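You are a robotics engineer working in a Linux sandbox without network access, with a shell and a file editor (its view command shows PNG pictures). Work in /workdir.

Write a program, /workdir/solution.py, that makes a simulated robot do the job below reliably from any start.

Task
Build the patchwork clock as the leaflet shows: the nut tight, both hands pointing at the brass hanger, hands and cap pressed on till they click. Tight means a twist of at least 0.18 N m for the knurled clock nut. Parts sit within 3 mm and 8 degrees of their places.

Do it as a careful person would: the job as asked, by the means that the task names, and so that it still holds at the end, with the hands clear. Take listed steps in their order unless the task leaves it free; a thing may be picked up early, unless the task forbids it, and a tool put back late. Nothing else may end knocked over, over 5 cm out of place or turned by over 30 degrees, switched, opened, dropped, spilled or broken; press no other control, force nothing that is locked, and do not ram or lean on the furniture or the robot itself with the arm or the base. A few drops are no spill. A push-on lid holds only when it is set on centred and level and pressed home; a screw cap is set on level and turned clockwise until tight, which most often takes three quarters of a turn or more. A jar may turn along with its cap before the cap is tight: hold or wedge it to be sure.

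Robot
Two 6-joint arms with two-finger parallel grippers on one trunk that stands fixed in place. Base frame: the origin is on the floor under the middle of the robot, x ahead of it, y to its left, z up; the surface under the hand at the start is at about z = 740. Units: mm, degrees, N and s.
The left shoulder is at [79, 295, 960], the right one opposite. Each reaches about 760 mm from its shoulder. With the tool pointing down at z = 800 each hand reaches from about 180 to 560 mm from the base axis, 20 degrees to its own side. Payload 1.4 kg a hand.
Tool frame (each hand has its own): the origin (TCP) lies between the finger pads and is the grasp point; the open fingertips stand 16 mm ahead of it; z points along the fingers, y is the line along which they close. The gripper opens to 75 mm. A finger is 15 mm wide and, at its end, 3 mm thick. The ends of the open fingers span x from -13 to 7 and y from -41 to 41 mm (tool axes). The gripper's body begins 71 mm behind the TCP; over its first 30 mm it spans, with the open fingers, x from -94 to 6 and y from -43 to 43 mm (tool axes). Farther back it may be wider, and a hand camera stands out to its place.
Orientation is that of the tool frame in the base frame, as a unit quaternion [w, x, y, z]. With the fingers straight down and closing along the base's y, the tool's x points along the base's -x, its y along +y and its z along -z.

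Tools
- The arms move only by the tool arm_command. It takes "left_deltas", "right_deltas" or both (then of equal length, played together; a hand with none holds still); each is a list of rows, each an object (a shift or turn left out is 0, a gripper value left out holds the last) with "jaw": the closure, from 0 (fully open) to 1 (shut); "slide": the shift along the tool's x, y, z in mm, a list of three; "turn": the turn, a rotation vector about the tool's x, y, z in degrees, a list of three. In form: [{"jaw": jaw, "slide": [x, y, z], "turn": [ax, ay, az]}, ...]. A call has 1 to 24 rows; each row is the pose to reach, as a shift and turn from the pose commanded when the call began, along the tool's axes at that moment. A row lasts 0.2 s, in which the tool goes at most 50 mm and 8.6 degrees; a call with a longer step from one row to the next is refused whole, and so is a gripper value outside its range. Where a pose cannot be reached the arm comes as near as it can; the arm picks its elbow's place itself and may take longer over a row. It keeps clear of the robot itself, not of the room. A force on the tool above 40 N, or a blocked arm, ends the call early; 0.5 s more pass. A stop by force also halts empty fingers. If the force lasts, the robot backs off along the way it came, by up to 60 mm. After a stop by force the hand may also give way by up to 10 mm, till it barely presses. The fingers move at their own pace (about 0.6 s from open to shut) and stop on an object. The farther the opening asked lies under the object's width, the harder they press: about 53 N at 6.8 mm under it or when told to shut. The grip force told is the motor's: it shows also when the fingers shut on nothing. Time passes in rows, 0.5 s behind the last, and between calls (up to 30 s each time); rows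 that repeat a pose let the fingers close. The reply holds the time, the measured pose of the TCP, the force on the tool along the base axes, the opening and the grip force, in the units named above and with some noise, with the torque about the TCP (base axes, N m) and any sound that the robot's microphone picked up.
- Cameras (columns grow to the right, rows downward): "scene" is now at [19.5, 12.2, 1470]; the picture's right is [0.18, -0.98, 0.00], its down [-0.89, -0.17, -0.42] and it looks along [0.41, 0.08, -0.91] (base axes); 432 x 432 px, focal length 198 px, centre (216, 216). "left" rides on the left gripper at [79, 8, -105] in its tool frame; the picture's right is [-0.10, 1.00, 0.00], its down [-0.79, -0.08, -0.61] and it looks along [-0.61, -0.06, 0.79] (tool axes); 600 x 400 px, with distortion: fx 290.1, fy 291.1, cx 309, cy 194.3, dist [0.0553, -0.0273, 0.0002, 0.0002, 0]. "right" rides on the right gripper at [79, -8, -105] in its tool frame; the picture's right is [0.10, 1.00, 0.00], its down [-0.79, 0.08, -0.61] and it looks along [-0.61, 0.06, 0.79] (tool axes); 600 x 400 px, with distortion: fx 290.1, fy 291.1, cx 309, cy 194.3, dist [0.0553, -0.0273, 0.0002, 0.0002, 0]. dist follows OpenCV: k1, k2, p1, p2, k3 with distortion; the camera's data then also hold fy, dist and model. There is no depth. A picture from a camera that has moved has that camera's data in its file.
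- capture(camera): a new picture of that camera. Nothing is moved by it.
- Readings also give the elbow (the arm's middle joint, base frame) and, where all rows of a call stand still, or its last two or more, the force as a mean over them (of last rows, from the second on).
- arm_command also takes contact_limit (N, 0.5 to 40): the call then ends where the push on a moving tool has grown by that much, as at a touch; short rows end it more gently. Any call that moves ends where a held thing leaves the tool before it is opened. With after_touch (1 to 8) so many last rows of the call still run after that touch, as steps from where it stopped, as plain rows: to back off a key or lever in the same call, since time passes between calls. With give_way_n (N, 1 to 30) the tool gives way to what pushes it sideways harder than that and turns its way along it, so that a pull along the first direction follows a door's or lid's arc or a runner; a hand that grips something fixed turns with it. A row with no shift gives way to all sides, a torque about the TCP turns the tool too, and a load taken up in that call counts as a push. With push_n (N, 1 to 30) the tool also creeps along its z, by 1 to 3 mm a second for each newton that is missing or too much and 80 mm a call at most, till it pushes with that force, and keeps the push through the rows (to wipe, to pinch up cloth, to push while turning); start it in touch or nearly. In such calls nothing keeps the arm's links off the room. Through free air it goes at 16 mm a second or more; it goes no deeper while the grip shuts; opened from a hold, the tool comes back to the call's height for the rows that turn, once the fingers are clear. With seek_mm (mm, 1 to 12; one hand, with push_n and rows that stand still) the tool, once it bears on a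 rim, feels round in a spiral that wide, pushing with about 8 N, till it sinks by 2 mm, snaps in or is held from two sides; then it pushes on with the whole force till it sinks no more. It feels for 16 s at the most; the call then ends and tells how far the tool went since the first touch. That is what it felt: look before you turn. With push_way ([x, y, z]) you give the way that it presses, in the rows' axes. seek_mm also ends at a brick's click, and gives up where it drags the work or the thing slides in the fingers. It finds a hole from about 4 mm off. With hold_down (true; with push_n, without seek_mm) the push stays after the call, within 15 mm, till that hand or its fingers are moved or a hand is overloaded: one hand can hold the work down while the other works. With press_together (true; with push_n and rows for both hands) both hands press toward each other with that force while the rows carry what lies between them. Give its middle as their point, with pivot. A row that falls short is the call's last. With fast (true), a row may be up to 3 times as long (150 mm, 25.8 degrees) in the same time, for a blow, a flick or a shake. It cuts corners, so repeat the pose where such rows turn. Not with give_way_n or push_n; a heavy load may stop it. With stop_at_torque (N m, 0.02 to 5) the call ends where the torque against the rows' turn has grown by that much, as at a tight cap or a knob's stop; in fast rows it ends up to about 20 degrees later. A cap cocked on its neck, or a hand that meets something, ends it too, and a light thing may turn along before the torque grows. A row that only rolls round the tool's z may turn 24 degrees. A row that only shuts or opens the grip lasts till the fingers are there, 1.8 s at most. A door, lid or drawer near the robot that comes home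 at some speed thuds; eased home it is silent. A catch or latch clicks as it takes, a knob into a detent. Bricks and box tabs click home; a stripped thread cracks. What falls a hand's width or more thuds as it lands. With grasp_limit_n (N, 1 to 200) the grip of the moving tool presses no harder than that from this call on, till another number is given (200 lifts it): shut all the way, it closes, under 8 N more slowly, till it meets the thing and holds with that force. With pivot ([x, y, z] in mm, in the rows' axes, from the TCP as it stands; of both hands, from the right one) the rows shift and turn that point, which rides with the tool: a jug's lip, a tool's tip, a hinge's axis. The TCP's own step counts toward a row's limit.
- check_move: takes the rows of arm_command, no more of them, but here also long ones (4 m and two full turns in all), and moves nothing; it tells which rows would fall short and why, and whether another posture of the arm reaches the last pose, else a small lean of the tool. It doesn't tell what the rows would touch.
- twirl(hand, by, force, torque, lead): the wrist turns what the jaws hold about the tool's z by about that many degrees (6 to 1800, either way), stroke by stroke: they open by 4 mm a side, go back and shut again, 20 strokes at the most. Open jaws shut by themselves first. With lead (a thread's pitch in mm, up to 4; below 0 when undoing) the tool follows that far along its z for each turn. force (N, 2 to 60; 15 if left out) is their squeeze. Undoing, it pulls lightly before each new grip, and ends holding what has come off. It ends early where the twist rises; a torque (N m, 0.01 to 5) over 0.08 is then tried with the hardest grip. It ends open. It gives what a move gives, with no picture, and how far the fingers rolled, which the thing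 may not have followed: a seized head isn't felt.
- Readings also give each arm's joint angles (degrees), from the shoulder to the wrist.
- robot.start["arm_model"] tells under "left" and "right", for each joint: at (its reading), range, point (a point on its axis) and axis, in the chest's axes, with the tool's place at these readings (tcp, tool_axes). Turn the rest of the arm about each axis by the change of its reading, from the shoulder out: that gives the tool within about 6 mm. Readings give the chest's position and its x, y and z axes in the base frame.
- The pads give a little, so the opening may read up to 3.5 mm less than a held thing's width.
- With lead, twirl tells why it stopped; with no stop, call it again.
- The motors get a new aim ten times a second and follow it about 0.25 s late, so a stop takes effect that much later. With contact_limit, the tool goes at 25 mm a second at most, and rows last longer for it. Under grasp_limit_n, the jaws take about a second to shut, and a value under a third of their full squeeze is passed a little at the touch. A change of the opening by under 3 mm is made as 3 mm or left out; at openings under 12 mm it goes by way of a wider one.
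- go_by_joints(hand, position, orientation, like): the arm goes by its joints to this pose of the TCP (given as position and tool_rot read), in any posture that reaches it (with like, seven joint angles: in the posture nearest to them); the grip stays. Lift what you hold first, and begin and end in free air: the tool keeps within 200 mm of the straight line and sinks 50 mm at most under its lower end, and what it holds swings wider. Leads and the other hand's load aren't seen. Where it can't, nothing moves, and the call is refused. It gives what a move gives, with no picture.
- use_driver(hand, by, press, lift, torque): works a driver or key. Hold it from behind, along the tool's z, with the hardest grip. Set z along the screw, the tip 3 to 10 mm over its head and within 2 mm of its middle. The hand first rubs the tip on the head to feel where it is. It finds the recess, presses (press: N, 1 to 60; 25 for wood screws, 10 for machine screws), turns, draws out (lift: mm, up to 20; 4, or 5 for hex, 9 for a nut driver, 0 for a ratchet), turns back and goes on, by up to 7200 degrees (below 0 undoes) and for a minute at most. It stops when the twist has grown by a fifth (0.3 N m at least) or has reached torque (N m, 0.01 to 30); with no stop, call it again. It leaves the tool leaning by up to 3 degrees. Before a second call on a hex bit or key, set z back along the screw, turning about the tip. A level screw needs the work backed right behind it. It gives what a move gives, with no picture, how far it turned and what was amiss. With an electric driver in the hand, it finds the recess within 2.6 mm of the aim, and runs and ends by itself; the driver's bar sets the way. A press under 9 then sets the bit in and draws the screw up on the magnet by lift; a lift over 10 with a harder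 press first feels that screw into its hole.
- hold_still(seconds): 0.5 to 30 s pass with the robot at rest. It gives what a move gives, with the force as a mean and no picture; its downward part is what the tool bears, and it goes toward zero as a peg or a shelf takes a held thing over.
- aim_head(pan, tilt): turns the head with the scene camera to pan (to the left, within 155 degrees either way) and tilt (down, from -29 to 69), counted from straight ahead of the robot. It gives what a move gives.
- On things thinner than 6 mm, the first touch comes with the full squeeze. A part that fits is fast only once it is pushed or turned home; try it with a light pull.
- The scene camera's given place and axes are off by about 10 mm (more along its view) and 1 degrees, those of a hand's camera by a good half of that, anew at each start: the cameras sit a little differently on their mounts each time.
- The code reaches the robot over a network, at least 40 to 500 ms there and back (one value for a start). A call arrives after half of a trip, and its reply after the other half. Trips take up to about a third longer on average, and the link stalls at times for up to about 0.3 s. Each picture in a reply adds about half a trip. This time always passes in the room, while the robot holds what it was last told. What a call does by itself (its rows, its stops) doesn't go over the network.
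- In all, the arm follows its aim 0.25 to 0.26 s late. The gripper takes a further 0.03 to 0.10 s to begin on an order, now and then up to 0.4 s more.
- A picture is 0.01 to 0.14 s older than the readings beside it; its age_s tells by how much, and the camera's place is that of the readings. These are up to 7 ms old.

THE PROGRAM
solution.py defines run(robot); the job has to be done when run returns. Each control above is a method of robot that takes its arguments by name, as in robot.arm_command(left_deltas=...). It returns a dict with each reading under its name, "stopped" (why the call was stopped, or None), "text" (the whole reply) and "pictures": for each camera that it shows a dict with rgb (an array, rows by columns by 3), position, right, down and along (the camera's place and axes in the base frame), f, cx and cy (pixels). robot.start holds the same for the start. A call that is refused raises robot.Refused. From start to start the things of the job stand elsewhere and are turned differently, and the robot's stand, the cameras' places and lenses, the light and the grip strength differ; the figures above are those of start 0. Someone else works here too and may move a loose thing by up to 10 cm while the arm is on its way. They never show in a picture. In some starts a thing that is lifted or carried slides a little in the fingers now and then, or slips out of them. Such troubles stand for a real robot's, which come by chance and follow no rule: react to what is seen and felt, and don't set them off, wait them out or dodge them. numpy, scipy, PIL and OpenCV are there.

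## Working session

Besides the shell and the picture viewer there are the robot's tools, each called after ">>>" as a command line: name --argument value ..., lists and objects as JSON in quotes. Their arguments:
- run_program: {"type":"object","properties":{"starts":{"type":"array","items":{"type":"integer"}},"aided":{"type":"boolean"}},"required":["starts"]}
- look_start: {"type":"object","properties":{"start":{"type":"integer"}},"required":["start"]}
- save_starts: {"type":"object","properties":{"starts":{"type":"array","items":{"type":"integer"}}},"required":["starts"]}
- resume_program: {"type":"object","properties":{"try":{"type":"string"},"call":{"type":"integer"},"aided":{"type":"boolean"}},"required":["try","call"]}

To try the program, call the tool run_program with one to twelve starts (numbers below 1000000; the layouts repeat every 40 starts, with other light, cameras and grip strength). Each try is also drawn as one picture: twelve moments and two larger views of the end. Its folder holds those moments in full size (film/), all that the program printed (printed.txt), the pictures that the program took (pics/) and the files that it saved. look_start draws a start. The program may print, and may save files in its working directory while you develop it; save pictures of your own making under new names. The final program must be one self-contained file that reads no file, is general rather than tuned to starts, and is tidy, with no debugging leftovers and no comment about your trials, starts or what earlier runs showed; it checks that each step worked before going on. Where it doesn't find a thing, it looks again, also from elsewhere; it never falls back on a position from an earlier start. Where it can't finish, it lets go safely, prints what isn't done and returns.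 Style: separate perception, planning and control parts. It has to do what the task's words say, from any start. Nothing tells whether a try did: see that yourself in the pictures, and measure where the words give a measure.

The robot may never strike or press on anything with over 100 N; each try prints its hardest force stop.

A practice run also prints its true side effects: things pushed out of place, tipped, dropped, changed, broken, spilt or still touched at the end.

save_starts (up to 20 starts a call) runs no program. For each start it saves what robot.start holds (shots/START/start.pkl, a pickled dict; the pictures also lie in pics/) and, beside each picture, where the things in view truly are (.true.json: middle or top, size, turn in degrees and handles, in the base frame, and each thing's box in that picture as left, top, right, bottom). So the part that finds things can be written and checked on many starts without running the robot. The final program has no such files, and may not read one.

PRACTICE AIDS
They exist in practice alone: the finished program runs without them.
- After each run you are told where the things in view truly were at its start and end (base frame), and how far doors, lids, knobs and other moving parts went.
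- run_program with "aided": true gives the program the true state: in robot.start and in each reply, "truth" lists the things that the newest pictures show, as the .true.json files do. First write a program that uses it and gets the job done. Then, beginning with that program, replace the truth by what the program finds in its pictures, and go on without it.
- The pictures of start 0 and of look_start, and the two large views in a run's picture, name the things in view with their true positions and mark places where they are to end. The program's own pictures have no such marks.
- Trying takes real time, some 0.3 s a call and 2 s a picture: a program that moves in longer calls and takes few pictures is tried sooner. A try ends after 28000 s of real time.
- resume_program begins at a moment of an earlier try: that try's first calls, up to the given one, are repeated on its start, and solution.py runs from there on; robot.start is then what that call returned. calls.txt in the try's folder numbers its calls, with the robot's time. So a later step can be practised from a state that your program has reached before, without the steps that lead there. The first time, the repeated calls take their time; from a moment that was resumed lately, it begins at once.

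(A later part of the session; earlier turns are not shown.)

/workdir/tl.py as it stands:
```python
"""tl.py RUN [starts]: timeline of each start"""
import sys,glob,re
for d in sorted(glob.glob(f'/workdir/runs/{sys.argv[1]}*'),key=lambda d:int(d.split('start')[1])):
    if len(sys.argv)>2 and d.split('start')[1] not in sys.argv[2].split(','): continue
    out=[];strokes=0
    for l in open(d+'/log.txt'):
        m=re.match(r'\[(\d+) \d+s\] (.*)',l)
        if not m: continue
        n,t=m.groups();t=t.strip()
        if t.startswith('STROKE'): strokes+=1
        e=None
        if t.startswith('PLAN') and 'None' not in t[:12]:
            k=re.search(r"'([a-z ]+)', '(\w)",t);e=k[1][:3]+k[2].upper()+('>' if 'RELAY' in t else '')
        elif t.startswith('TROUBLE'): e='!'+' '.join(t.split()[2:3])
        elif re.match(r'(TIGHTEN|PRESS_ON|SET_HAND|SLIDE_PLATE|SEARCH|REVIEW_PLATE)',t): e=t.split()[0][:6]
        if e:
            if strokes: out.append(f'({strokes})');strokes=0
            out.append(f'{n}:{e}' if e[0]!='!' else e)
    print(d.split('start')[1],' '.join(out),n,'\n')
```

```bash
cd /workdir; python tl.py 037 | cut -c1-900
```

```text
1 76:redL (1) 104:redR 131:yelR (2) 165:yelL> !sight_part 171:yelL (3) 203:greR 229:greR> 250:greR (1) 275:bluL (1) 306:bluR (3) 344:purR (4) 379:purL> 402:purL (1) 429:pinL (2) 459:pinR> 483:pinR (1) 515:REVIEW 522:SLIDE_ 532:REVIEW 540:medL (3) 584:nutL 625:TIGHTE !grip_on_shaft 758:REVIEW 764:TIGHTE !twist 815:houR 852:minR (1) 905:PRESS_ 924:capR 987 

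2 77:redR (4) 117:redL (1) 147:yelL (3) 181:yelR (2) 216:greL (2) 253:greL> 276:greR (4) 315:bluR (1) 342:bluL (2) 376:purL (4) 412:purR (2) 450:pinL (4) 489:pinR> 515:pinL (6) 582:REVIEW 588:medL (1) 635:nutL (2) 682:TIGHTE !twist 810:houR> !sight_part 816:SEARCH 822:houR> !sight_part 825:SEARCH !travel 830:REVIEW 838:SEARCH 846:houR> !sight_part 848:SEARCH 854:houR> !sight_part 857:SEARCH 863:houR> !sight_part 866:SEARCH !travel 871:REVIEW 879:SEARCH 887:houR> !sight_part 889:SEARCH 895:houR> !sight_part 910 

3 75:SLIDE_ 94:REVIEW 100:redL (2) 133:redR> 157:redL (2) 194:yelL (2) 225:yelR> 249:yelL (2) 282:greR> 309:greL (1) 338:greL 367:bluR> 392:bluL (3) 428:bluL (1) 455:purL (2) 482:purL (3) 515:pinL> 536:pinL (2) 572:pinR> !sight_part 577:SEARCH 584:pinR> 605:pinL (2) 642:REVIEW 650:SLIDE_ 665:REVIEW 672:medL (1) 711:nutL (1) 756:TIGHTE !poise 892:REVIEW 898:TIGHTE !twist !twist 943:houL (2) 989:minR> 1016:minL (7) 1075:capR> 1098:capL 1150 

4 76:redL (1) 110:redL> 130:redL 155:yelL (2) 190:yelR (2) 225:greL (2) 259:greR> 283:greR (8) 337:bluR> 359:bluL 393:bluL> 417:bluL (2) 450:purL (2) 480:purL> 505:purL (1) 534:pinL (2) 566:pinR (2) 603:REVIEW 613:medL 647:nutL 687:TIGHTE !poise 845:REVIEW 852:TIGHTE !twist 867:houR> 890:houL (1) 929:minR> 951:minL 992:capR> 1030:capL 1079 

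5 76:redL (4) 117:redR (1) 148:yelR (10) 210:yelL> 236:yelR (1) 269:greR (1) 296:greL> 322:greR (1) 352:bluL (2) 389:bluR> 417:bluR (3) 449:purR (1) 476:purL> 499:purL (4) 540:pinR (2) 574:pinL (2) 610:REVIEW 616:SEARCH 623:purL> !poise 643:REVIEW 652:SEARCH 659:REVIEW 667:medL 707:nutL (1) 756:TIGHTE !poise 886:REVIEW 894:TIGHTE !twist 938:houR> 961:houL 1002:minR> 1026:minR> 1050:minR> 1073:minR> 1097:minR> 1125:minR> 1145:minR> 1170:minR> 1197:minR> 1236 

7 75:redL 100:redL> 119:redL 141:yelR (2) 173:yelL> 196:yelR (1) 226:greR (1) 253:greL> 279:greR (2) 312:bluL (1) 343:bluL> 364:bluL (2) 396:purR !poise 419:REVIEW 429:SEARCH 438:purR> 458:purL (1) 493:purL> !sight_part 496:purL> !measure !travel 517:REVIEW 524:SEARCH 531:purL> !poise 550:REVIEW 557:SEARCH 565:purL> !poise 584:REVIEW 591:SEARCH 599:purL> 625:SEARCH 631:purL !sight_part 633:purL> 656:purL (1) 683:pinR !sight_part 689:SEARCH 696:pinR (3) 731:pinL> 755:pinL (3) 794:REVIEW 801:medL 840:nutL 876:TIGHTE !poise 980:REVIEW 987:TIGHTE !twist 1037:houR> 1060:houL 1102:minR> 1130:minL (2) 1174:capR> 1205:capL 1268 

8 78:SLIDE_ 101:REVIEW 109:redR 136:redL (2) 174:yelL (3) 210:yelR (1) 239:greL (1) 269:greL> 295:greL (3) 328:bluL (2) 360:bluL> 384:bluR (1) 419:purR (3) 451:purL !measure 477:REVIEW 485:SEARCH 492:purL> 513:purL 535:pinR (10) 604:pinL> 631:pinL (2) 672:REVIEW 680:SLIDE_ 694:REVIEW 701:medL (1) 742:nutL (2) 793:TIGHTE !poise 910:REVIEW 917:TIGHTE !twist 960:houR> 985:houL 1031:minR> 1064:minL (3) 1115:capR> 1141:capL 1204 

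9 76:redR 102:redR (1) 134:yelR (2) 167:yelL> 193:yelR (2) 225:greL (2) 258:greR> 281:greR (4) 319:bluL (1) 351:bluR> 375:bluR (3) 410:purL (4) 450:purR 477:pinR (1) 509:pinL 512:pinL> 534:pinL (2) 571:REVIEW 577:SEARCH 585:REVIEW 591:SEARCH 627:pinL> !sight_part !carry 637:REVIEW 646:SEARCH 658:REVIEW 669:SLIDE_ 684:REVIEW 694:medL 738:nutL !sight_part 741:nutL 779:TIGHTE !twist 914:houR (1) 962:SET_HA 978:PRESS_ 1005:minR (4) 1050:capR> 1072:capR !sight_part 1074:capR !poise 1094:REVIEW 1103:SEARCH 1112:capR 1172 

10 74:redR 75:redL> 99:redL (1) 128:redR> 153:redR (1) 180:yelL !sight_part 185:yelL (7) 235:yelL> 256:yelL (2) 285:greR (3) 324:greR> 343:greR (3) 380:bluL (1) 413:bluR 441:purL (5) 483:purR> 507:purR (1) 538:pinR (2) 572:pinL> 596:pinL (2) 638:REVIEW 647:SLIDE_ 662:REVIEW 669:medL 713:nutL (1) 758:TIGHTE !poise 886:REVIEW 892:TIGHTE !twist 948:houR> 973:houR (2) 1021:minR (1) 1059:capR 1101 

11 77:redR (1) 104:redL> 129:redR (5) 170:yelR !sight_part 173:yelL (2) 208:yelR (2) 244:greL> 269:greR 298:greR> 321:greR (8) 376:bluL (1) 408:bluR> !measure 434:REVIEW 444:SEARCH 450:bluL> 471:bluL (2) 500:purL (1) 526:purL> 548:purL (5) 589:pinL (2) 621:pinL (1) 652:REVIEW 659:medL (1) 701:nutL 742:TIGHTE !poise 864:REVIEW 871:TIGHTE !twist 921:houR> 957:houL (2) 1000:minR> 1029:minL 1066:capR> 1094:capL 1147 

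12 76:redR> 102:redL 131:redL> 151:redL 174:yelL (1) 205:yelR> 230:yelL (2) 265:greL (1) 293:greL> 313:greL (2) 343:bluL (3) 376:bluL> !poise 396:REVIEW 404:SEARCH 412:bluL> !pick 428:REVIEW 436:SEARCH 443:bluL> 472:bluL (3) 506:purL (1) 534:purL 535:purL> 557:purL (3) 590:pinL !sight_part 593:SEARCH 599:pinL (1) 626:pinR> 652:pinL (20) !fit_petal 770:REVIEW 777:SEARCH 786:pinL !sight_part 792:SEARCH 803:pinR> !poise 823:REVIEW 832:SEARCH 840:pinL> 861:pinL !sight_part 863:SEARCH 870:pinL (5) 911:REVIEW 918:SLIDE_ 931:REVIEW 938:medL (2) 979:nutL> !pick 1011:REVIEW 1019:SEARCH 1027:nutL> 1051:nutL 1087:TIGHTE !poise 1209:REVIEW 1216:TIGHTE !twist !twist 1267:houR> 1295:houL (4) 1350:minR> 1376:minL (14) 1467:capL 1531 

15 148:SLIDE_ 165:REVIEW 172:redR> 197:redR> 216:redR> 236:redR> 256:redR> 276:redR> 297:redR> 318:redR> 337:redR> 359:redR> 378:redR> 397:redR> 416:redR> 436:redR> 456:redR> 476:redR> 495:redR> 526 
```

```bash
cd /workdir; W=230 ./lg 037_start15 "PLAN|TROUBLE|SLIDE|plate \[|offsets| part red" | head -40
```

```text
[148 332s] offsets [[ 0.03, 0.9 , 0.05, 2.96, 0.63, -4.52], [ 0.32, 0.63, 0.34, 2.11, -1.22, 3.78]] plate [610.53 184.03 763.5 ] -5.316267572856061
[148 332s] part red petal [ 536.84 -337.12 740. ] 134
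[148 332s] part red petal [513.59 505.61 740. ] -52
[148 332s] SLIDE_PLATE
[154 367s] plate [ 1.34 -1.79 0.72 -0. -0.13 -0.02]
[156 371s] plate [-0.72 0.74 -0.15 0.23 0.01 0.04]
[172 413s] PLAN (red petal, right, lean, 20, exact, True, cramp 0, from, [ 536.84, -337.12, 740. ], to, [ 310., -140., 740.], RELAY, q, [ -6., 50., -5., 33., 15., -48.], [ 38., 24., 40., 26., -19., 88.] 0.3s
[197 465s] PLAN (red petal, right, lean, 20, exact, True, cramp 0, from, [ 308.44, -140.8 , 740. ], to, [ 310., -140., 740.], RELAY, q, [ 38., 24., 41., 26., -19., 88.], [ 38., 24., 40., 26., -19., 88.] 0.4s
[216 496s] PLAN (red petal, right, lean, 20, exact, True, cramp 0, from, [ 306.73, -141.19, 740. ], to, [ 310., -140., 740.], RELAY, q, [ 38., 23., 41., 26., -19., 88.], [ 38., 24., 40., 26., -19., 88.] 0.3s
[236 529s] PLAN (red petal, right, lean, 20, exact, True, cramp 0, from, [ 306.78, -141.68, 740. ], to, [ 310., -140., 740.], RELAY, q, [ 38., 23., 41., 26., -19., 88.], [ 38., 24., 40., 26., -19., 88.] 0.4s
[256 563s] PLAN (red petal, right, lean, 20, exact, True, cramp 0, from, [ 307.43, -141.17, 740. ], to, [ 310., -140., 740.], RELAY, q, [ 38., 23., 41., 26., -19., 88.], [ 38., 24., 40., 26., -19., 88.] 0.3s
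[276 596s] PLAN (red petal, right, lean, 20, exact, True, cramp 0, from, [ 306.57, -141.24, 740. ], to, [ 310., -140., 740.], RELAY, q, [ 38., 23., 41., 26., -19., 88.], [ 38., 24., 40., 26., -19., 88.] 0.4s
[297 631s] PLAN (red petal, right, lean, 20, exact, True, cramp 0, from, [ 306.77, -141.51, 740. ], to, [ 310., -140., 740.], RELAY, q, [ 38., 23., 41., 26., -19., 88.], [ 38., 24., 40., 26., -19., 88.] 0.3s
[318 666s] PLAN (red petal, right, lean, 20, exact, True, cramp 0, from, [ 306.9 , -141.13, 740. ], to, [ 310., -140., 740.], RELAY, q, [ 38., 23., 41., 26., -19., 88.], [ 38., 24., 40., 26., -19., 88.] 0.4s
[337 696s] PLAN (red petal, right, lean, 20, exact, True, cramp 0, from, [ 306.79, -141.6 , 740. ], to, [ 310., -140., 740.], RELAY, q, [ 38., 23., 41., 26., -19., 88.], [ 38., 24., 40., 26., -19., 88.] 0.4s
[359 734s] PLAN (red petal, right, lean, 20, exact, True, cramp 0, from, [ 307.04, -141.66, 740. ], to, [ 310., -140., 740.], RELAY, q, [ 38., 23., 41., 26., -19., 88.], [ 38., 24., 40., 26., -19., 88.] 0.4s
[378 764s] PLAN (red petal, right, lean, 20, exact, True, cramp 0, from, [ 307.19, -142.14, 740. ], to, [ 310., -140., 740.], RELAY, q, [ 38., 23., 41., 26., -19., 88.], [ 38., 24., 40., 26., -19., 88.] 0.3s
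[397 796s] PLAN (red petal, right, lean, 20, exact, True, cramp 0, from, [ 306.16, -142.29, 740. ], to, [ 310., -140., 740.], RELAY, q, [ 38., 23., 41., 26., -19., 88.], [ 38., 24., 40., 26., -19., 88.] 0.5s
[416 827s] PLAN (red petal, right, lean, 20, exact, True, cramp 0, from, [ 306.86, -143.69, 740. ], to, [ 310., -140., 740.], RELAY, q, [ 38., 23., 42., 25., -19., 88.], [ 38., 24., 40., 26., -19., 88.] 0.3s
[436 860s] PLAN (red petal, right, lean, 20, exact, True, cramp 0, from, [ 307.66, -140.71, 740. ], to, [ 310., -140., 740.], RELAY, q, [ 38., 24., 41., 26., -19., 88.], [ 38., 24., 40., 26., -19., 88.] 0.4s
[456 894s] PLAN (red petal, right, lean, 20, exact, True, cramp 0, from, [ 307.62, -141.68, 740. ], to, [ 310., -140., 740.], RELAY, q, [ 38., 23., 41., 26., -19., 88.], [ 38., 24., 40., 26., -19., 88.] 0.5s
[476 927s] PLAN (red petal, right, lean, 20, exact, True, cramp 0, from, [ 307.73, -141.1 , 740. ], to, [ 310., -140., 740.], RELAY, q, [ 38., 24., 41., 26., -19., 88.], [ 38., 24., 40., 26., -19., 88.] 0.4s
[495 958s] PLAN (red petal, right, lean, 20, exact, True, cramp 0, from, [ 306.83, -141.79, 740. ], to, [ 310., -140., 740.], RELAY, q, [ 38., 23., 41., 26., -19., 88.], [ 38., 24., 40., 26., -19., 88.] 0.3s
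```

```bash
cd /workdir && wc -l src/*.py && cat src/d_planning.py
```

```text
   207 src/a_geometry.py
   116 src/b_shapes.py
   634 src/c_perception.py
   549 src/d_planning.py
   304 src/e_control.py
   746 src/f_task.py
  2556 total


# ======================================================================== planning

HOVER = 42.0            # height from which a part or a seat is looked at before going down to it
SIGHT_LINE = np.array([-0.33, 0.0, 0.944])      # in tool axes, from the camera past the fingers
NUT_GRIP_HEIGHT = 22.3  # of the fingertips over the plate while they turn the nut
PRESS_REACH = 390.0     # out to here an arm is stiff enough to press hard and to work on the shaft
SAFE_Y = 520.0          # farther to the side than this, and than the parts, there may be a wall
HARDEST_PUSH = 38       # N, just short of the force at which the robot stops
RELAY_COST = 14.0       # what setting a part down and gripping it anew is worth, in the units of a stance's cost


class Part:
    """A loose part and where it was last seen."""

    def __init__(self, kind, pose):
        self.kind, self.pose = kind, pose

    @property
    def on_table(self):
        return self.pose.p[2] < TABLE_HEIGHT + 6 and self.pose.tilt < 4


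class Heights:
    """A map of how high things stand, each grown sideways by a margin."""

    CELL = 2.0

    def __init__(self, solids, margin):
        self.grid = np.full((500, 900), TABLE_HEIGHT, np.float32)
        for solid in sorted(solids, key=lambda s: s[:, 2].max()):
            outline, top = cv2.convexHull(self.cells(solid)[:, ::-1].astype(np.int32)), float(solid[:, 2].max())
            cv2.fillConvexPoly(self.grid, outline, top)
            cv2.polylines(self.grid, [outline], True, top, max(int(2 * margin / self.CELL), 1))

    def cells(self, points):
        return np.clip(np.round(points[:, :2] / self.CELL).astype(int) + [0, 450], 0, [499, 899])

    def clearance(self, points):
        return float((points[:, 2] - self.grid[tuple(self.cells(points).T)]).min())


class Scene:
    """What is known of the table: the plate, the parts built onto it, and the loose parts."""

    def __init__(self):
        self.plate = None
        self.built = []
        self.fast = set()                               # the kinds that are screwed tight or have clicked home
        self.skews = {}                                 # by how many degrees each hand is seen to miss the hanger
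        self.loose = []
        self.blocked = []                               # stances that the robot's body is in the way of
        self.setbacks = []                              # stances in which something went wrong
        self.spread = np.zeros((0, 2), np.float32)     # points on the table, around which it is known to go on

    @property
    def level_plate(self):
        return level_pose([*self.plate.p[:2], FACE_HEIGHT], self.plate.yaw)

    @property
    def safe_x(self):
        """How far out the tool may cross the table without nearing the leaflet behind the plate."""
        return 440.0 if self.plate is None else self.plate.p[0] + 60

    def plate_solids(self, bare=False):
        if self.plate is None:
            return []
        on_it = [] if bare else RIBS + [solid for kind, seat in self.built for solid in kind.at(seat)]
        return [self.level_plate(solid) for solid in [PLATE_DISC, HANGER, *SHAFT, *on_it]]

    def solids(self, without=(), bare=False):
        return self.plate_solids(bare) + [s for p in self.loose if p not in without for s in p.kind.at(p.pose)]

    def screens(self, plate, kind, pose, eye):
        """The solids on a plate that may hide from an eye some of the outline of a part in this pose."""
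        level = plate.inverse()(pose.p)[2]
        if not kind.is_petal:
            solids = [cylinder(radius, level + kind.height, top, 12) for radius, top in SHAFT_STEPS
                      if top > level + kind.height]
            solids += [solid for other, seat in self.built for solid in other.at(seat)
                       if other is not kind and (seat.p[2] > level + 3 or other.colour == kind.colour)]
        else:
            solids = SHAFT + [solid for other, seat in self.built for solid in other.at(seat) if not other.is_petal
                              or level < 13 and flat_distance(plate(seat.p), eye) < flat_distance(pose.p, eye) - 4]
        return [plate(solid) for solid in solids]

    def missing(self, kind):
        """How many parts of a kind are unaccounted for."""
        return kind.count - sum(part.kind is kind for part in self.loose) - sum(k is kind for k, _ in self.built)

    def free_seats(self, kind):
        return [seat for seat in SEATS[kind] if all(seat is not taken for _, taken in self.built)]

    def unfinished(self):
        """The kinds that are not yet in place and, where they should be, fast."""
        return [kind for kind in KINDS if self.free_seats(kind) or (kind in FASTENERS and kind not in self.fast)]

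    def doubtful(self):
        """The built parts that could still come off or be set right: the petals, or else the last on the shaft."""
        on_shaft = [(kind, seat) for kind, seat in self.built if not kind.is_petal]
        return on_shaft[-1:] or list(self.built)

    def alike(self, kind):
        """The solids of the known things that have this kind's colour."""
        placed = [(k, self.level_plate @ seat) for k, seat in self.built] + [(p.kind, p.pose) for p in self.loose]
        fixed = [self.level_plate(solid) for solid in (HANGER, *SHAFT)]
        return fixed + [solid for k, pose in placed if k.colour == kind.colour for solid in k.at(pose)]

    def free_spots(self, part, reserved=()):
        """Places between the things seen on the table that leave room around this part and the reserved places."""
        hull = cv2.convexHull(self.spread)
        spots = []
        for x in np.arange(250.0, self.safe_x + 60, 20):
            for y in np.arange(-420.0, 480, 20):
                room = min([flat_distance((x, y), other.pose.p) - other.kind.radius
                            for other in self.loose if other is not part]
                           + [flat_distance((x, y), place) - PLATE_RADIUS - 20 for place in (self.plate.p, *reserved)]
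                           + [flat_distance((x, y), self.plate(HANGER.mean(0))) - 20]) - part.kind.radius
                if room > 12 and cv2.pointPolygonTest(hull, (x, y), True) > (part.kind.radius - 30):
                    spots.append((np.array([x, y, TABLE_HEIGHT]), room))
        return spots


def body_clearance(kin, q):
    """Roughly how far the hand is from being held off by the robot's platform or by the foot of its own arm."""
    centres = kin.as_read(q - kin.offsets)(HAND_SPHERES[:, :3])
    beyond = abs(centres - KEEP_OUT_MIDDLE) - KEEP_OUT_HALF_SIZE
    platform = np.linalg.norm(np.maximum(beyond, 0), axis=1) + np.minimum(beyond.max(1), 0)
    foot = np.hypot(np.linalg.norm((centres - kin.base)[:, :2], axis=1), np.maximum(centres[:, 2] - 975, 0))
    return float(min((platform - HAND_SPHERES[:, 3]).min(), (foot - HAND_SPHERES[:, 4]).min()))


def wrist_sideways(kin, q):
    """How far to the side of the robot's middle the bulk of the wrist reaches."""
    return float(abs(kin.chain(q)[1][3:, 1]).max()) + 55


class Grip:
    """The tool's pose in a part's frame; the tool leans about the closing line, which lies in the part's plane.

    line: the middle, the bearing and the length of that line; tips: their height over the part's underside;
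    exact: whether the grip serves to fit the part; short: by how much the middles of the pads stop short of the line.
    """

    def __init__(self, line, lean, tips=0.0, exact=True, short=0.0):
        middle, across, self.span = line
        self.lean, self.tips, self.exact = lean, tips, exact
        self.opening = min(self.span + 14, FULL_OPENING)
        leaning = rot_y(-lean) @ TOOL_DOWN
        self.tool = level_pose([*middle, 0], across - 90) @ Pose(self.offset(leaning), leaning).shifted([-short, 0, 0])

    def offset(self, leaning):
        pad = PAD_OUTLINE @ leaning.T
        lowest, chord = pad[:, 2].argmin(), 5.0 if self.span > 30 else 3.5
        ends = [np.interp(pad[lowest, 2] + chord, side[:, 2], side[:, 0]) for side in (pad[lowest::-1], pad[lowest:])]
        return [-np.mean(ends), 0, self.tips - pad[lowest, 2]]


class Pinch(Grip):
    """A grip from any side, with the ends of the pads at a height in the part, for a part that lies anyhow."""

    def offset(self, leaning):
        return UP * self.tips - leaning @ [-0.5, 0, 11.5]


def closing_lines(kind):
    """The lines along which the fingers can close on a part: those that serve to fit it, and the others."""
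    if kind.is_round:
        return [((0, 0), 90, 2 * kind.radius)], []
    if kind.is_hand:
        return ([((0, 0), way + skew, 18.0) for way in (90, -90) for skew in (0, -20, 20)],
                [((0, 0), way + skew, 18.0) for way in (0, 180) for skew in (-45, -22, 0, 22, 45)])
    crosswise = [((-3.2, 5.6), 24, 57.5), ((14.9, 1.0), 75, 36.3)]
    return ([((0, 0), way, 58.9) for way in (0, 180)],
            [((x, y * side), way + across * side, span)
             for (x, y), across, span in crosswise for side in (1, -1) for way in (0, 180)])


def grips_of(kind):
    """To be fitted, a petal is held by its top half, so that the inner finger stays clear of its neighbours."""
    best, others = closing_lines(kind)
    grips = [Grip(line, lean, 2.0, False) for line in others for lean in (-25, -15, 0, 25, 35, 40, 45)]
    for line, lean in itertools.product(best, range(-25, 46, 5)):
        if kind.is_petal:
            grips.append(Grip(line, lean, *((5.3, True) if 15 <= lean <= 35 else (2.0, False))))
        else:
            grips.append(Grip(line, lean))
    return grips


def far_grips_of(kind):
    """Rough grips for the very end of an arm's reach; the part turns to fit the pads as they close."""
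    narrow_end = [((-17, 0), way, 20.0) for way in (90, -90)] if kind.is_petal else []
    return [Grip((middle, across + skew, span), 47, 2.0 * kind.is_petal, False, short)
            for middle, across, span in sum(closing_lines(kind), narrow_end) for skew in (0, -8, 8, -16, 16)
            for short in (0, 4)]


GRIPS = {kind: grips_of(kind) for kind in KINDS}
FAR_GRIPS = {kind: far_grips_of(kind) for kind in KINDS}
PINCHES = {kind: [Pinch(line, lean, kind.height / 2, False) for line in sum(closing_lines(kind), [])
                  for lean in range(-180, 180, 10)] for kind in KINDS}


class Stance:
    """An arm with a grip on a part in a given pose. Its cost is infinite where the arm can't do that."""

    def __init__(self, scene, arm, kind, pose, grip):
        self.arm, self.pose, self.grip = arm, pose, grip
        self.tool = pose @ grip.tool
        self.cost = np.inf
        lean, slope = -np.degrees(np.arcsin(np.clip(self.tool.R[2, :2], -1, 1)))
        if self.tool.R[2, 2] > -0.6 or abs(slope) > 40 or pose.p[1] * arm.kin.sign > 140:
            return
        self.q = arm.kin.inverse(self.tool)
        if arm.kin.margin(self.q) < 5:
            return
        above = arm.kin.inverse(self.tool.raised(15))
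        if arm.kin.margin(above) < 4:
            return
        self.cramp = max(20 - min(body_clearance(arm.kin, q) for q in (self.q, above)), 0)
        if self.cramp > 28 or any(arm is other.arm and np.linalg.norm(self.tool.step_to(other.tool)) < 2
                                  for other in scene.blocked):
            return
        body = self.tool(BODY_CLOUD)
        overhang = max(body[:, 0].max() - max(scene.safe_x + 90, pose.p[0] + 45), 0)
        overhang += max(abs(body[:, 1]).max() - max(SAFE_Y, abs(pose.p[1]) + 45), 0)
        overhang += 2 * max(wrist_sideways(arm.kin, self.q) - max(SAFE_Y, abs(pose.p[1]) + 25), 0)
        eye, nearest = self.hover(arm.mount.p), pose.p - [min(kind.radius, 30), 0, 0]
        screened = max(PLATFORM_FRONT + 15 - np.interp(PLATFORM_HEIGHTS, [nearest[2], eye[2]], [nearest[0], eye[0]]).min(), 0)
        setbacks = sum(arm is other.arm and np.linalg.norm(self.tool.step_to(other.tool)) < 14 for other in scene.setbacks)
        stretch = max(flat_distance(pose.p, arm.kin.base) - PRESS_REACH, 0) * (pose.p[2] > FACE_HEIGHT + 8)
        self.cost = (0.2 * abs(lean - (20 if kind.is_petal else 5)) + 0.3 * abs(slope) + 0.01 * abs(self.q[5])
                     + 0.4 * max(14 - arm.kin.margin(self.q), 0) + 0.5 * max(-36 - self.q[2], 0) + 0.1 * stretch
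                     + 0.6 * screened + 0.5 * overhang + 0.03 * self.cramp ** 2 + 5 * setbacks
                     + 3 * (not grip.exact) + 2 * (kind.is_hand and grip.tool.R[0, 0] < 0))

    @property
    def hover(self):
        return self.tool.shifted([min(self.cramp, 25), 0, HOVER])

    def is_clear(self, heights, opening):
        fingers = np.vstack(finger_points(FINGER_CLOUD, opening))
        return heights.clearance(self.tool(fingers)) > -2 and heights.clearance(self.tool(BODY_CLOUD)) > 6


def turns_of(kind, pose, step=15):
    """The poses that are as good as this one."""
    return [pose @ level_pose([0, 0, 0], yaw) for yaw in range(0, 360, step)] if kind.is_round else [pose]


def stances(scene, arms, kind, poses, grips, heights, opening=None):
    found = [Stance(scene, arm, kind, pose, grip) for arm in arms for pose in poses for grip in grips]
    return sorted((s for s in found if s.cost < np.inf and s.is_clear(heights, opening or s.grip.opening)),
                  key=lambda s: s.cost)


def pick_stances(scene, arms, part, ignored=()):
    choices = [GRIPS, FAR_GRIPS] if part.on_table else [PINCHES]
    for (bare, margin), grips in itertools.product([(False, 3), (False, 0), (True, 0)], choices):
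        heights = Heights(scene.solids([part, *ignored], bare), margin)
        found = stances(scene, arms, part.kind, turns_of(part.kind, part.pose), grips[part.kind], heights)
        if found:
            return found
    return []


def seat_stances(scene, arms, kind, seat):
    """Ways to hold a part at its seat. A petal that is out of level reach is canted, its near end first."""
    heights = Heights(scene.solids(bare=True), 1)
    grips = [grip for grip in GRIPS[kind] if grip.exact]
    pose = scene.level_plate @ seat
    for cant in (0, 3, 6, 9) if kind.is_petal else (0,):
        poses = [pose @ Pose([0, 0, 29 * np.sin(np.radians(cant))], rot_y(-cant))] if cant else turns_of(kind, pose)
        found = stances(scene, arms, kind, poses, grips, heights, grips[0].span + 3)
        if found:
            return found
    return []


class Plan:
    """One carry: a part goes from a stance to its seat or, with no seat, to a better place on the table."""

    def __init__(self, part, start, end, seat, cost):
        self.part, self.start, self.end, self.seat, self.cost = part, start, end, seat, cost


def best_pair(starts, ends):
    cheapest = {}
    for end in ends:
        cheapest.setdefault((end.arm, end.grip), end)
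    pairs = [(start, cheapest[start.arm, start.grip]) for start in starts if (start.arm, start.grip) in cheapest]
    return min(pairs, key=lambda pair: pair[0].cost + 2 * pair[1].cost, default=None)


def plan_relay(scene, part, starts, ends):
    """Where to set a part down so that one of the best grips for its seat can take it up."""
    def distinct(options, limit):
        chosen = {}
        for option in options:
            chosen.setdefault((option.arm, option.grip), option)
        return list(chosen.values())[:limit]

    kind, heights = part.kind, Heights(scene.solids([part]), 8)
    ends = distinct([end for end in ends if end.cost < ends[0].cost + 3], 3)
    starts = distinct([start for start in starts if start.arm is ends[0].arm], 2) + distinct(starts, 3)

    def awkwardness(spot, room):
        return (sum(abs(flat_distance(spot, s.arm.kin.base) - 350) for s in (starts[-1], ends[0]))
                + 0.3 * flat_distance(spot, part.pose.p) - 3 * min(room, 45))

    best = None
    for count, (spot, _) in enumerate(sorted(scene.free_spots(part), key=lambda s: awkwardness(*s))[:150]):
        if best and count > 10:
            break
        poses = [level_pose(spot, yaw) for yaw in range(0, 360, 20)]
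        for group in [poses] if kind.is_round else [[pose] for pose in poses]:
            downs, ups = ([(Stance(scene, s.arm, kind, pose, s.grip), s) for s in side for pose in group]
                          for side in (starts, ends))
            downs, ups = ([(here.cost + there.cost, here, there) for here, there in side
                           if here.cost < np.inf and here.is_clear(heights, here.grip.opening)]
                          for side in (downs, ups))
            if downs and ups:
                (down_cost, down, start), (up_cost, _, _) = (min(side, key=lambda o: o[0]) for side in (downs, ups))
                if best is None or down_cost + 2 * up_cost < best.cost:
                    best = Plan(part, start, down, None, down_cost + 2 * up_cost)
    return best


def plan_righting(scene, part, starts, reserved=()):
    """Where to set down a part that lies anyhow, turned as near to upright as the hand can lean."""
    kind, heights = part.kind, Heights(scene.solids([part]), 8)
    options = [(start.cost + 0.25 * abs(lean) + 0.4 * tilt + 0.6 * max(tilt - 35, 0), index, lean)
               for index, start in enumerate(starts) for lean in range(-35, 41, 5)
               for tilt in [abs(wrap(start.grip.lean - lean))]]
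    spots = scene.free_spots(part, reserved)
    for cost, index, lean in sorted(options)[:40]:
        start = starts[index]
        arm, grip = start.arm, start.grip
        turned = Pose(R=rot_y(-lean) @ TOOL_DOWN @ grip.tool.R.T)
        pads = (turned @ grip.tool)(np.vstack(finger_points(PAD_OUTLINE, grip.span)))
        turned = turned.raised(-np.vstack([pads, *kind.at(turned)])[:, 2].min())
        spots.sort(key=lambda s: abs(flat_distance(s[0], arm.kin.base) - 330) + 0.3 * flat_distance(s[0], part.pose.p)
                   - 3 * min(s[1], 45))
        poses = [level_pose(spot, yaw) @ turned for spot, _ in spots[:12] for yaw in range(0, 360, 30)]
        downs = stances(scene, [arm], kind, poses, [grip], heights)
        if downs:
            return Plan(part, start, downs[0], None, cost)
    return None


def plan_clearing(scene, arms, part):
    """A carry that takes away a neighbour which keeps the hand from a part."""
    near = [other for other in scene.loose if other is not part and flat_distance(other.pose.p, part.pose.p) < 190]
    for others in [[other] for other in near] + list(itertools.combinations(near, 2)):
        for stance in pick_stances(scene, arms, part, others)[:1]:
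            return plan_righting(scene, others[0], pick_stances(scene, arms, others[0]), [stance.tool(PALM.mean(0))])
    return None


def plan_carry(scene, arms, parts, seats):
    """The next carry for these alike parts and their free seats; None if there is no way."""
    starts = {part: pick_stances(scene, arms, part) for part in parts}
    for part in parts:
        if not starts[part]:
            plan = plan_clearing(scene, arms, part)
        else:
            plan = None if part.on_table else plan_righting(scene, part, starts[part])
        if plan:
            return plan
    parts = [part for part in parts if part.on_table]
    if not parts:
        return None
    ends = {seat: seat_stances(scene, arms, parts[0].kind, seat) for seat in seats}
    options = []
    for part in filter(starts.get, parts):
        for seat in filter(ends.get, seats):
            relay_cost = starts[part][0].cost + 2 * ends[seat][0].cost + RELAY_COST
            options.append((relay_cost - 2 * ends[seat][0].cost, part, seat, None))
            pair = best_pair(starts[part], ends[seat])
            if pair:
                options.append((pair[0].cost + 2 * (pair[1].cost - ends[seat][0].cost), part, seat, pair))

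    def with_the_rest(option):
        rest = [other[0] for other in options if other[1] is not option[1] and other[2] is not option[2]]
        return 1.01 * option[0] + min(rest, default=0)

    for cost, part, seat, pair in sorted(options, key=with_the_rest):
        plan = Plan(part, *pair, seat, cost) if pair else plan_relay(scene, part, starts[part], ends[seat])
        if plan:
            return plan
    return next(filter(None, (plan_righting(scene, part, starts[part]) for part in parts)), None)


def plan_shift(scene, arms):
    """A better place for a plate that is hard to reach or crowds a part, and the parts to clear away first."""
    now = scene.level_plate
    parts = [(part, np.vstack(part.kind.at(part.pose))[:, :2]) for part in scene.loose if part.on_table]
    hanger = now.R[:2, 0] * 108

    def crowded(place, gap):
        return [part for part, points in parts
                if np.linalg.norm(points - place, axis=1).min() < PLATE_RADIUS + gap
                or np.linalg.norm(points - place - hanger, axis=1).min() < 12 + gap]

    stuck = crowded(now.p[:2], 2)

    def cost(place, gap=12):
        stretch = min(flat_distance(place, arm.kin.base) for arm in arms) - PRESS_REACH
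        return (max(place[0] - 470, 320 - place[0], abs(place[1]) - 250, 0 if scene.unfinished()[0].is_petal else stretch, 0)
                + 0.15 * flat_distance(place, now.p) + sum(60 if part in stuck else 25 for part in crowded(place, gap)))

    if cost(now.p[:2], 2) < 22:
        return None, []
    best = min((now.p[:2] + [x, y] for x in range(-120, 81, 5) for y in range(-120, 121, 10) if np.hypot(x, y) >= 20),
               key=cost)
    if cost(best) > cost(now.p[:2], 2) - 15:
        return None, []
    return np.r_[best, FACE_HEIGHT], [part for part in crowded(best, 12) if part not in stuck]


def plan_slide(scene, arms, place):
    """The stance from which the plate can be slid to a place, held by its shaft or by the medallion on it."""
    span, tips = (2 * SHAFT_STEPS[-1][0], 18.0) if scene.free_seats(MEDALLION) else (2 * MEDALLION.radius, 15.0)
    heights, options = Heights([solid for kind, seat in scene.built if kind.is_hand
                                for solid in kind.at(scene.level_plate @ seat)], 2), []
    for arm, lean, pose in itertools.product(arms, range(-20, 41, 10), turns_of(NUT, scene.level_plate, 30)):
        grip = Grip(((0, 0), 90, span), lean, tips)
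        pair = [Stance(scene, arm, NUT, at, grip) for at in (pose, Pose(place, pose.R))]
        if pair[0].is_clear(heights, grip.opening):
            options.append((pair[0].cost + pair[1].cost, pair[0]))
    cost, start = min(options, key=lambda option: option[0])
    return start if cost < np.inf else None


def plan_press(scene, arms, kind):
    """The stance in which both fingertips stand on top of a part on the shaft, on either side of the shaft."""
    def cost(stance):
        command = stance.q + stance.arm.wind_up(FINGERTIP, -HARDEST_PUSH * UP, q=stance.q)
        return stance.cost + abs(stance.grip.lean) + 0.5 * max(10 - body_clearance(stance.arm.kin, command), 0)

    span = 2.0 if kind is CAP else 2 * kind.hole + 3
    grips = [Grip(((0, 0), 90, span), lean, kind.height) for lean in (-5, 0, 5, 10)]
    found = stances(scene, arms, kind, turns_of(NUT, scene.level_plate @ SEATS[kind][0]), grips,
                    Heights([s for part in scene.loose for s in part.kind.at(part.pose)], 3), span)
    return min(found, key=cost, default=None)


def plan_strokes(scene, arms):
    """The stance from which the nut can be turned clockwise the farthest, and by how many degrees."""
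    heights, best = Heights(scene.solids(bare=True), 1), (-np.inf, None, 0)
    seat = scene.level_plate.raised(NUT_GRIP_HEIGHT)
    for arm, grip in itertools.product(arms, GRIPS[NUT]):
        ring = [Stance(scene, arm, NUT, seat @ level_pose([0, 0, 0], -yaw), grip) for yaw in range(0, 360, 10)]
        good = [s.cost < 25 and s.cramp < 8 and arm.kin.margin(s.q) > 9 and s.is_clear(heights, 40) for s in ring]
        for first in np.flatnonzero(good):
            run = [ring[first]]
            while len(run) < 19 and good[(first + len(run)) % 36]:
                if abs(ring[(first + len(run)) % 36].q - run[-1].q).max() > 25:
                    break
                run.append(ring[(first + len(run)) % 36])
            worth = 10 * len(run) - 2 * abs(grip.lean) - 2 * np.mean([stance.cost for stance in run])
            if worth > best[0] and len(run) > 3:
                best = (worth, run[0], 10 * (len(run) - 1))
    return best[1:]


class Search:
    """Where a seat's mouth may truly lie around the place at which it is seen, given the strokes that missed it.

    clearance: by how much the mouth is wider than what goes into it, a side; span: how far out the strokes end.
    """

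    def __init__(self, clearance, span):
        steps = np.linspace(-3, 3, 41)
        self.spots = np.array([[x, y] for x in steps for y in steps])
        self.clearance, self.span = clearance, span
        self.odds = 1 / (1 + np.square(self.spots).sum(1) / 1.5) ** 3
        self.pull = 1.2                                 # the friction (N) that a stroke has to overcome
        self.start = self.end = None

    def passed(self, start, end):
        """How surely a stroke finds the mouth, for each place where it may lie."""
        stroke = (end - start)[:2]
        along = np.clip((self.spots - start[:2]) @ stroke / (stroke @ stroke + 1e-6), 0, 1)
        return ramp(self.clearance - np.linalg.norm(start[:2] + np.outer(along, stroke) - self.spots, axis=1), 0, 0.8)

    def next_stroke(self, here, handy):
        """The best shift from where the last stroke has ended; strokes along the handy way go the truest."""
        def promise(end):
            stroke = (end - here)[:2]
            return (self.odds @ self.passed(here, end)) * (1 + abs(stroke @ handy[:2]) / (np.linalg.norm(stroke) + 1))

        if self.start is not None:
            self.odds *= 1 - 0.75 * self.passed(self.start, here)
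            shortfall = (self.end - here)[:2] @ (self.end - self.start)[:2] / flat_distance(self.end, self.start)
            self.pull = np.clip(self.pull + 0.15 * shortfall, 0.4, 2.6)
        self.start, self.end = here, max((self.span * rot_z(angle)[:, 0] for angle in range(0, 360, 8)), key=promise)
        return (self.end - here)[:2]


def view_poses(scene, arm, target, distance, lowest):
    """Tool poses, with their joints, from which a point shows in the free upper part of the picture."""
    found = []
    for lean in range(-20, 51, 10):
        for roll in range(-90, 91, 30):
            for aside in (-20, 0, 20):
                R = rot_z(bearing(target - arm.kin.base)) @ rot_x(aside) @ rot_y(-lean) @ rot_z(roll) @ TOOL_DOWN
                tool = Pose(target - distance * R @ SIGHT_LINE - R @ arm.mount.p, R)
                q = arm.kin.inverse(tool)
                if (arm.kin.margin(q) > 8 and tool.p[2] > lowest and body_clearance(arm.kin, q) > 25
                        and 190 < tool.p[0] < scene.safe_x and -90 < -arm.kin.sign * tool.p[1] < SAFE_Y - 50
                        and wrist_sideways(arm.kin, q) < SAFE_Y + 20):
                    slant = np.degrees(np.arccos(-(R @ SIGHT_LINE)[2]))
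                    found.append((slant + 0.25 * abs(roll) + 0.3 * abs(aside), tool, q))
    return [(tool, q) for _, tool, q in sorted(found, key=lambda f: f[0])]


def varied(poses, count, trait):
    """Of (tool, joints) pairs, the first and those that differ the most from it and from each other in a trait."""
    chosen = poses[:1]
    while len(chosen) < min(count, len(poses)):
        chosen.append(max(poses, key=lambda pose: min(np.linalg.norm(trait(*pose) - trait(*c)) for c in chosen)))
    return [tool for tool, _ in sorted(chosen, key=lambda pose: pose[1][5])]


def air_path(scene, arm, goal, load):
    """Joint waypoints to a tool pose that keep the gripper, and the points of its load, over everything."""
    kin, start = arm.kin, arm.tool
    corners = [start, goal]
    if flat_distance(start.p, goal.p) > 110:
        corners[1:1] = [pose.shifted([np.clip(x, 300, scene.safe_x) - x, 0, 0])
                        for pose, x in ((pose, pose(FINGERTIP)[0]) for pose in (start, goal))]
    joints = [arm.q] + [kin.nearest(pose, FINGERTIP) for pose in corners[1:]]
    poses = []
    for a, b, qa, qb in zip(corners, corners[1:], joints, joints[1:]):
        steps = int(max(np.linalg.norm(a.p - b.p) / 20, abs(qb - qa).max() / 6)) + 1
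        for share in np.linspace(0, 1, steps + 1)[bool(poses):]:
            pose = kin.forward(qa + (qb - qa) * share)
            poses.append(pose.shifted(a(FINGERTIP) + (b(FINGERTIP) - a(FINGERTIP)) * share - pose(FINGERTIP)))
    heights = Heights(scene.solids(), 22)
    cloud = np.vstack([gripper_cloud(arm.opening), *load])
    need = np.array([max(14 - heights.clearance(pose(cloud)), 0) for pose in poses])
    apart = abs(np.subtract.outer(np.arange(len(poses)), np.arange(len(poses))))
    lift = np.maximum(need - 12 * np.maximum(apart - 2, 0), 0).max(1)
    poses = ([poses[0].raised(h) for h in np.arange(8, lift[0], 8)] + [p.raised(h) for p, h in zip(poses, lift)]
             + [poses[-1].raised(h) for h in np.arange(0, lift[-1], 8)[::-1]])
    return [kin.nearest(pose, FINGERTIP) for pose in poses]
```

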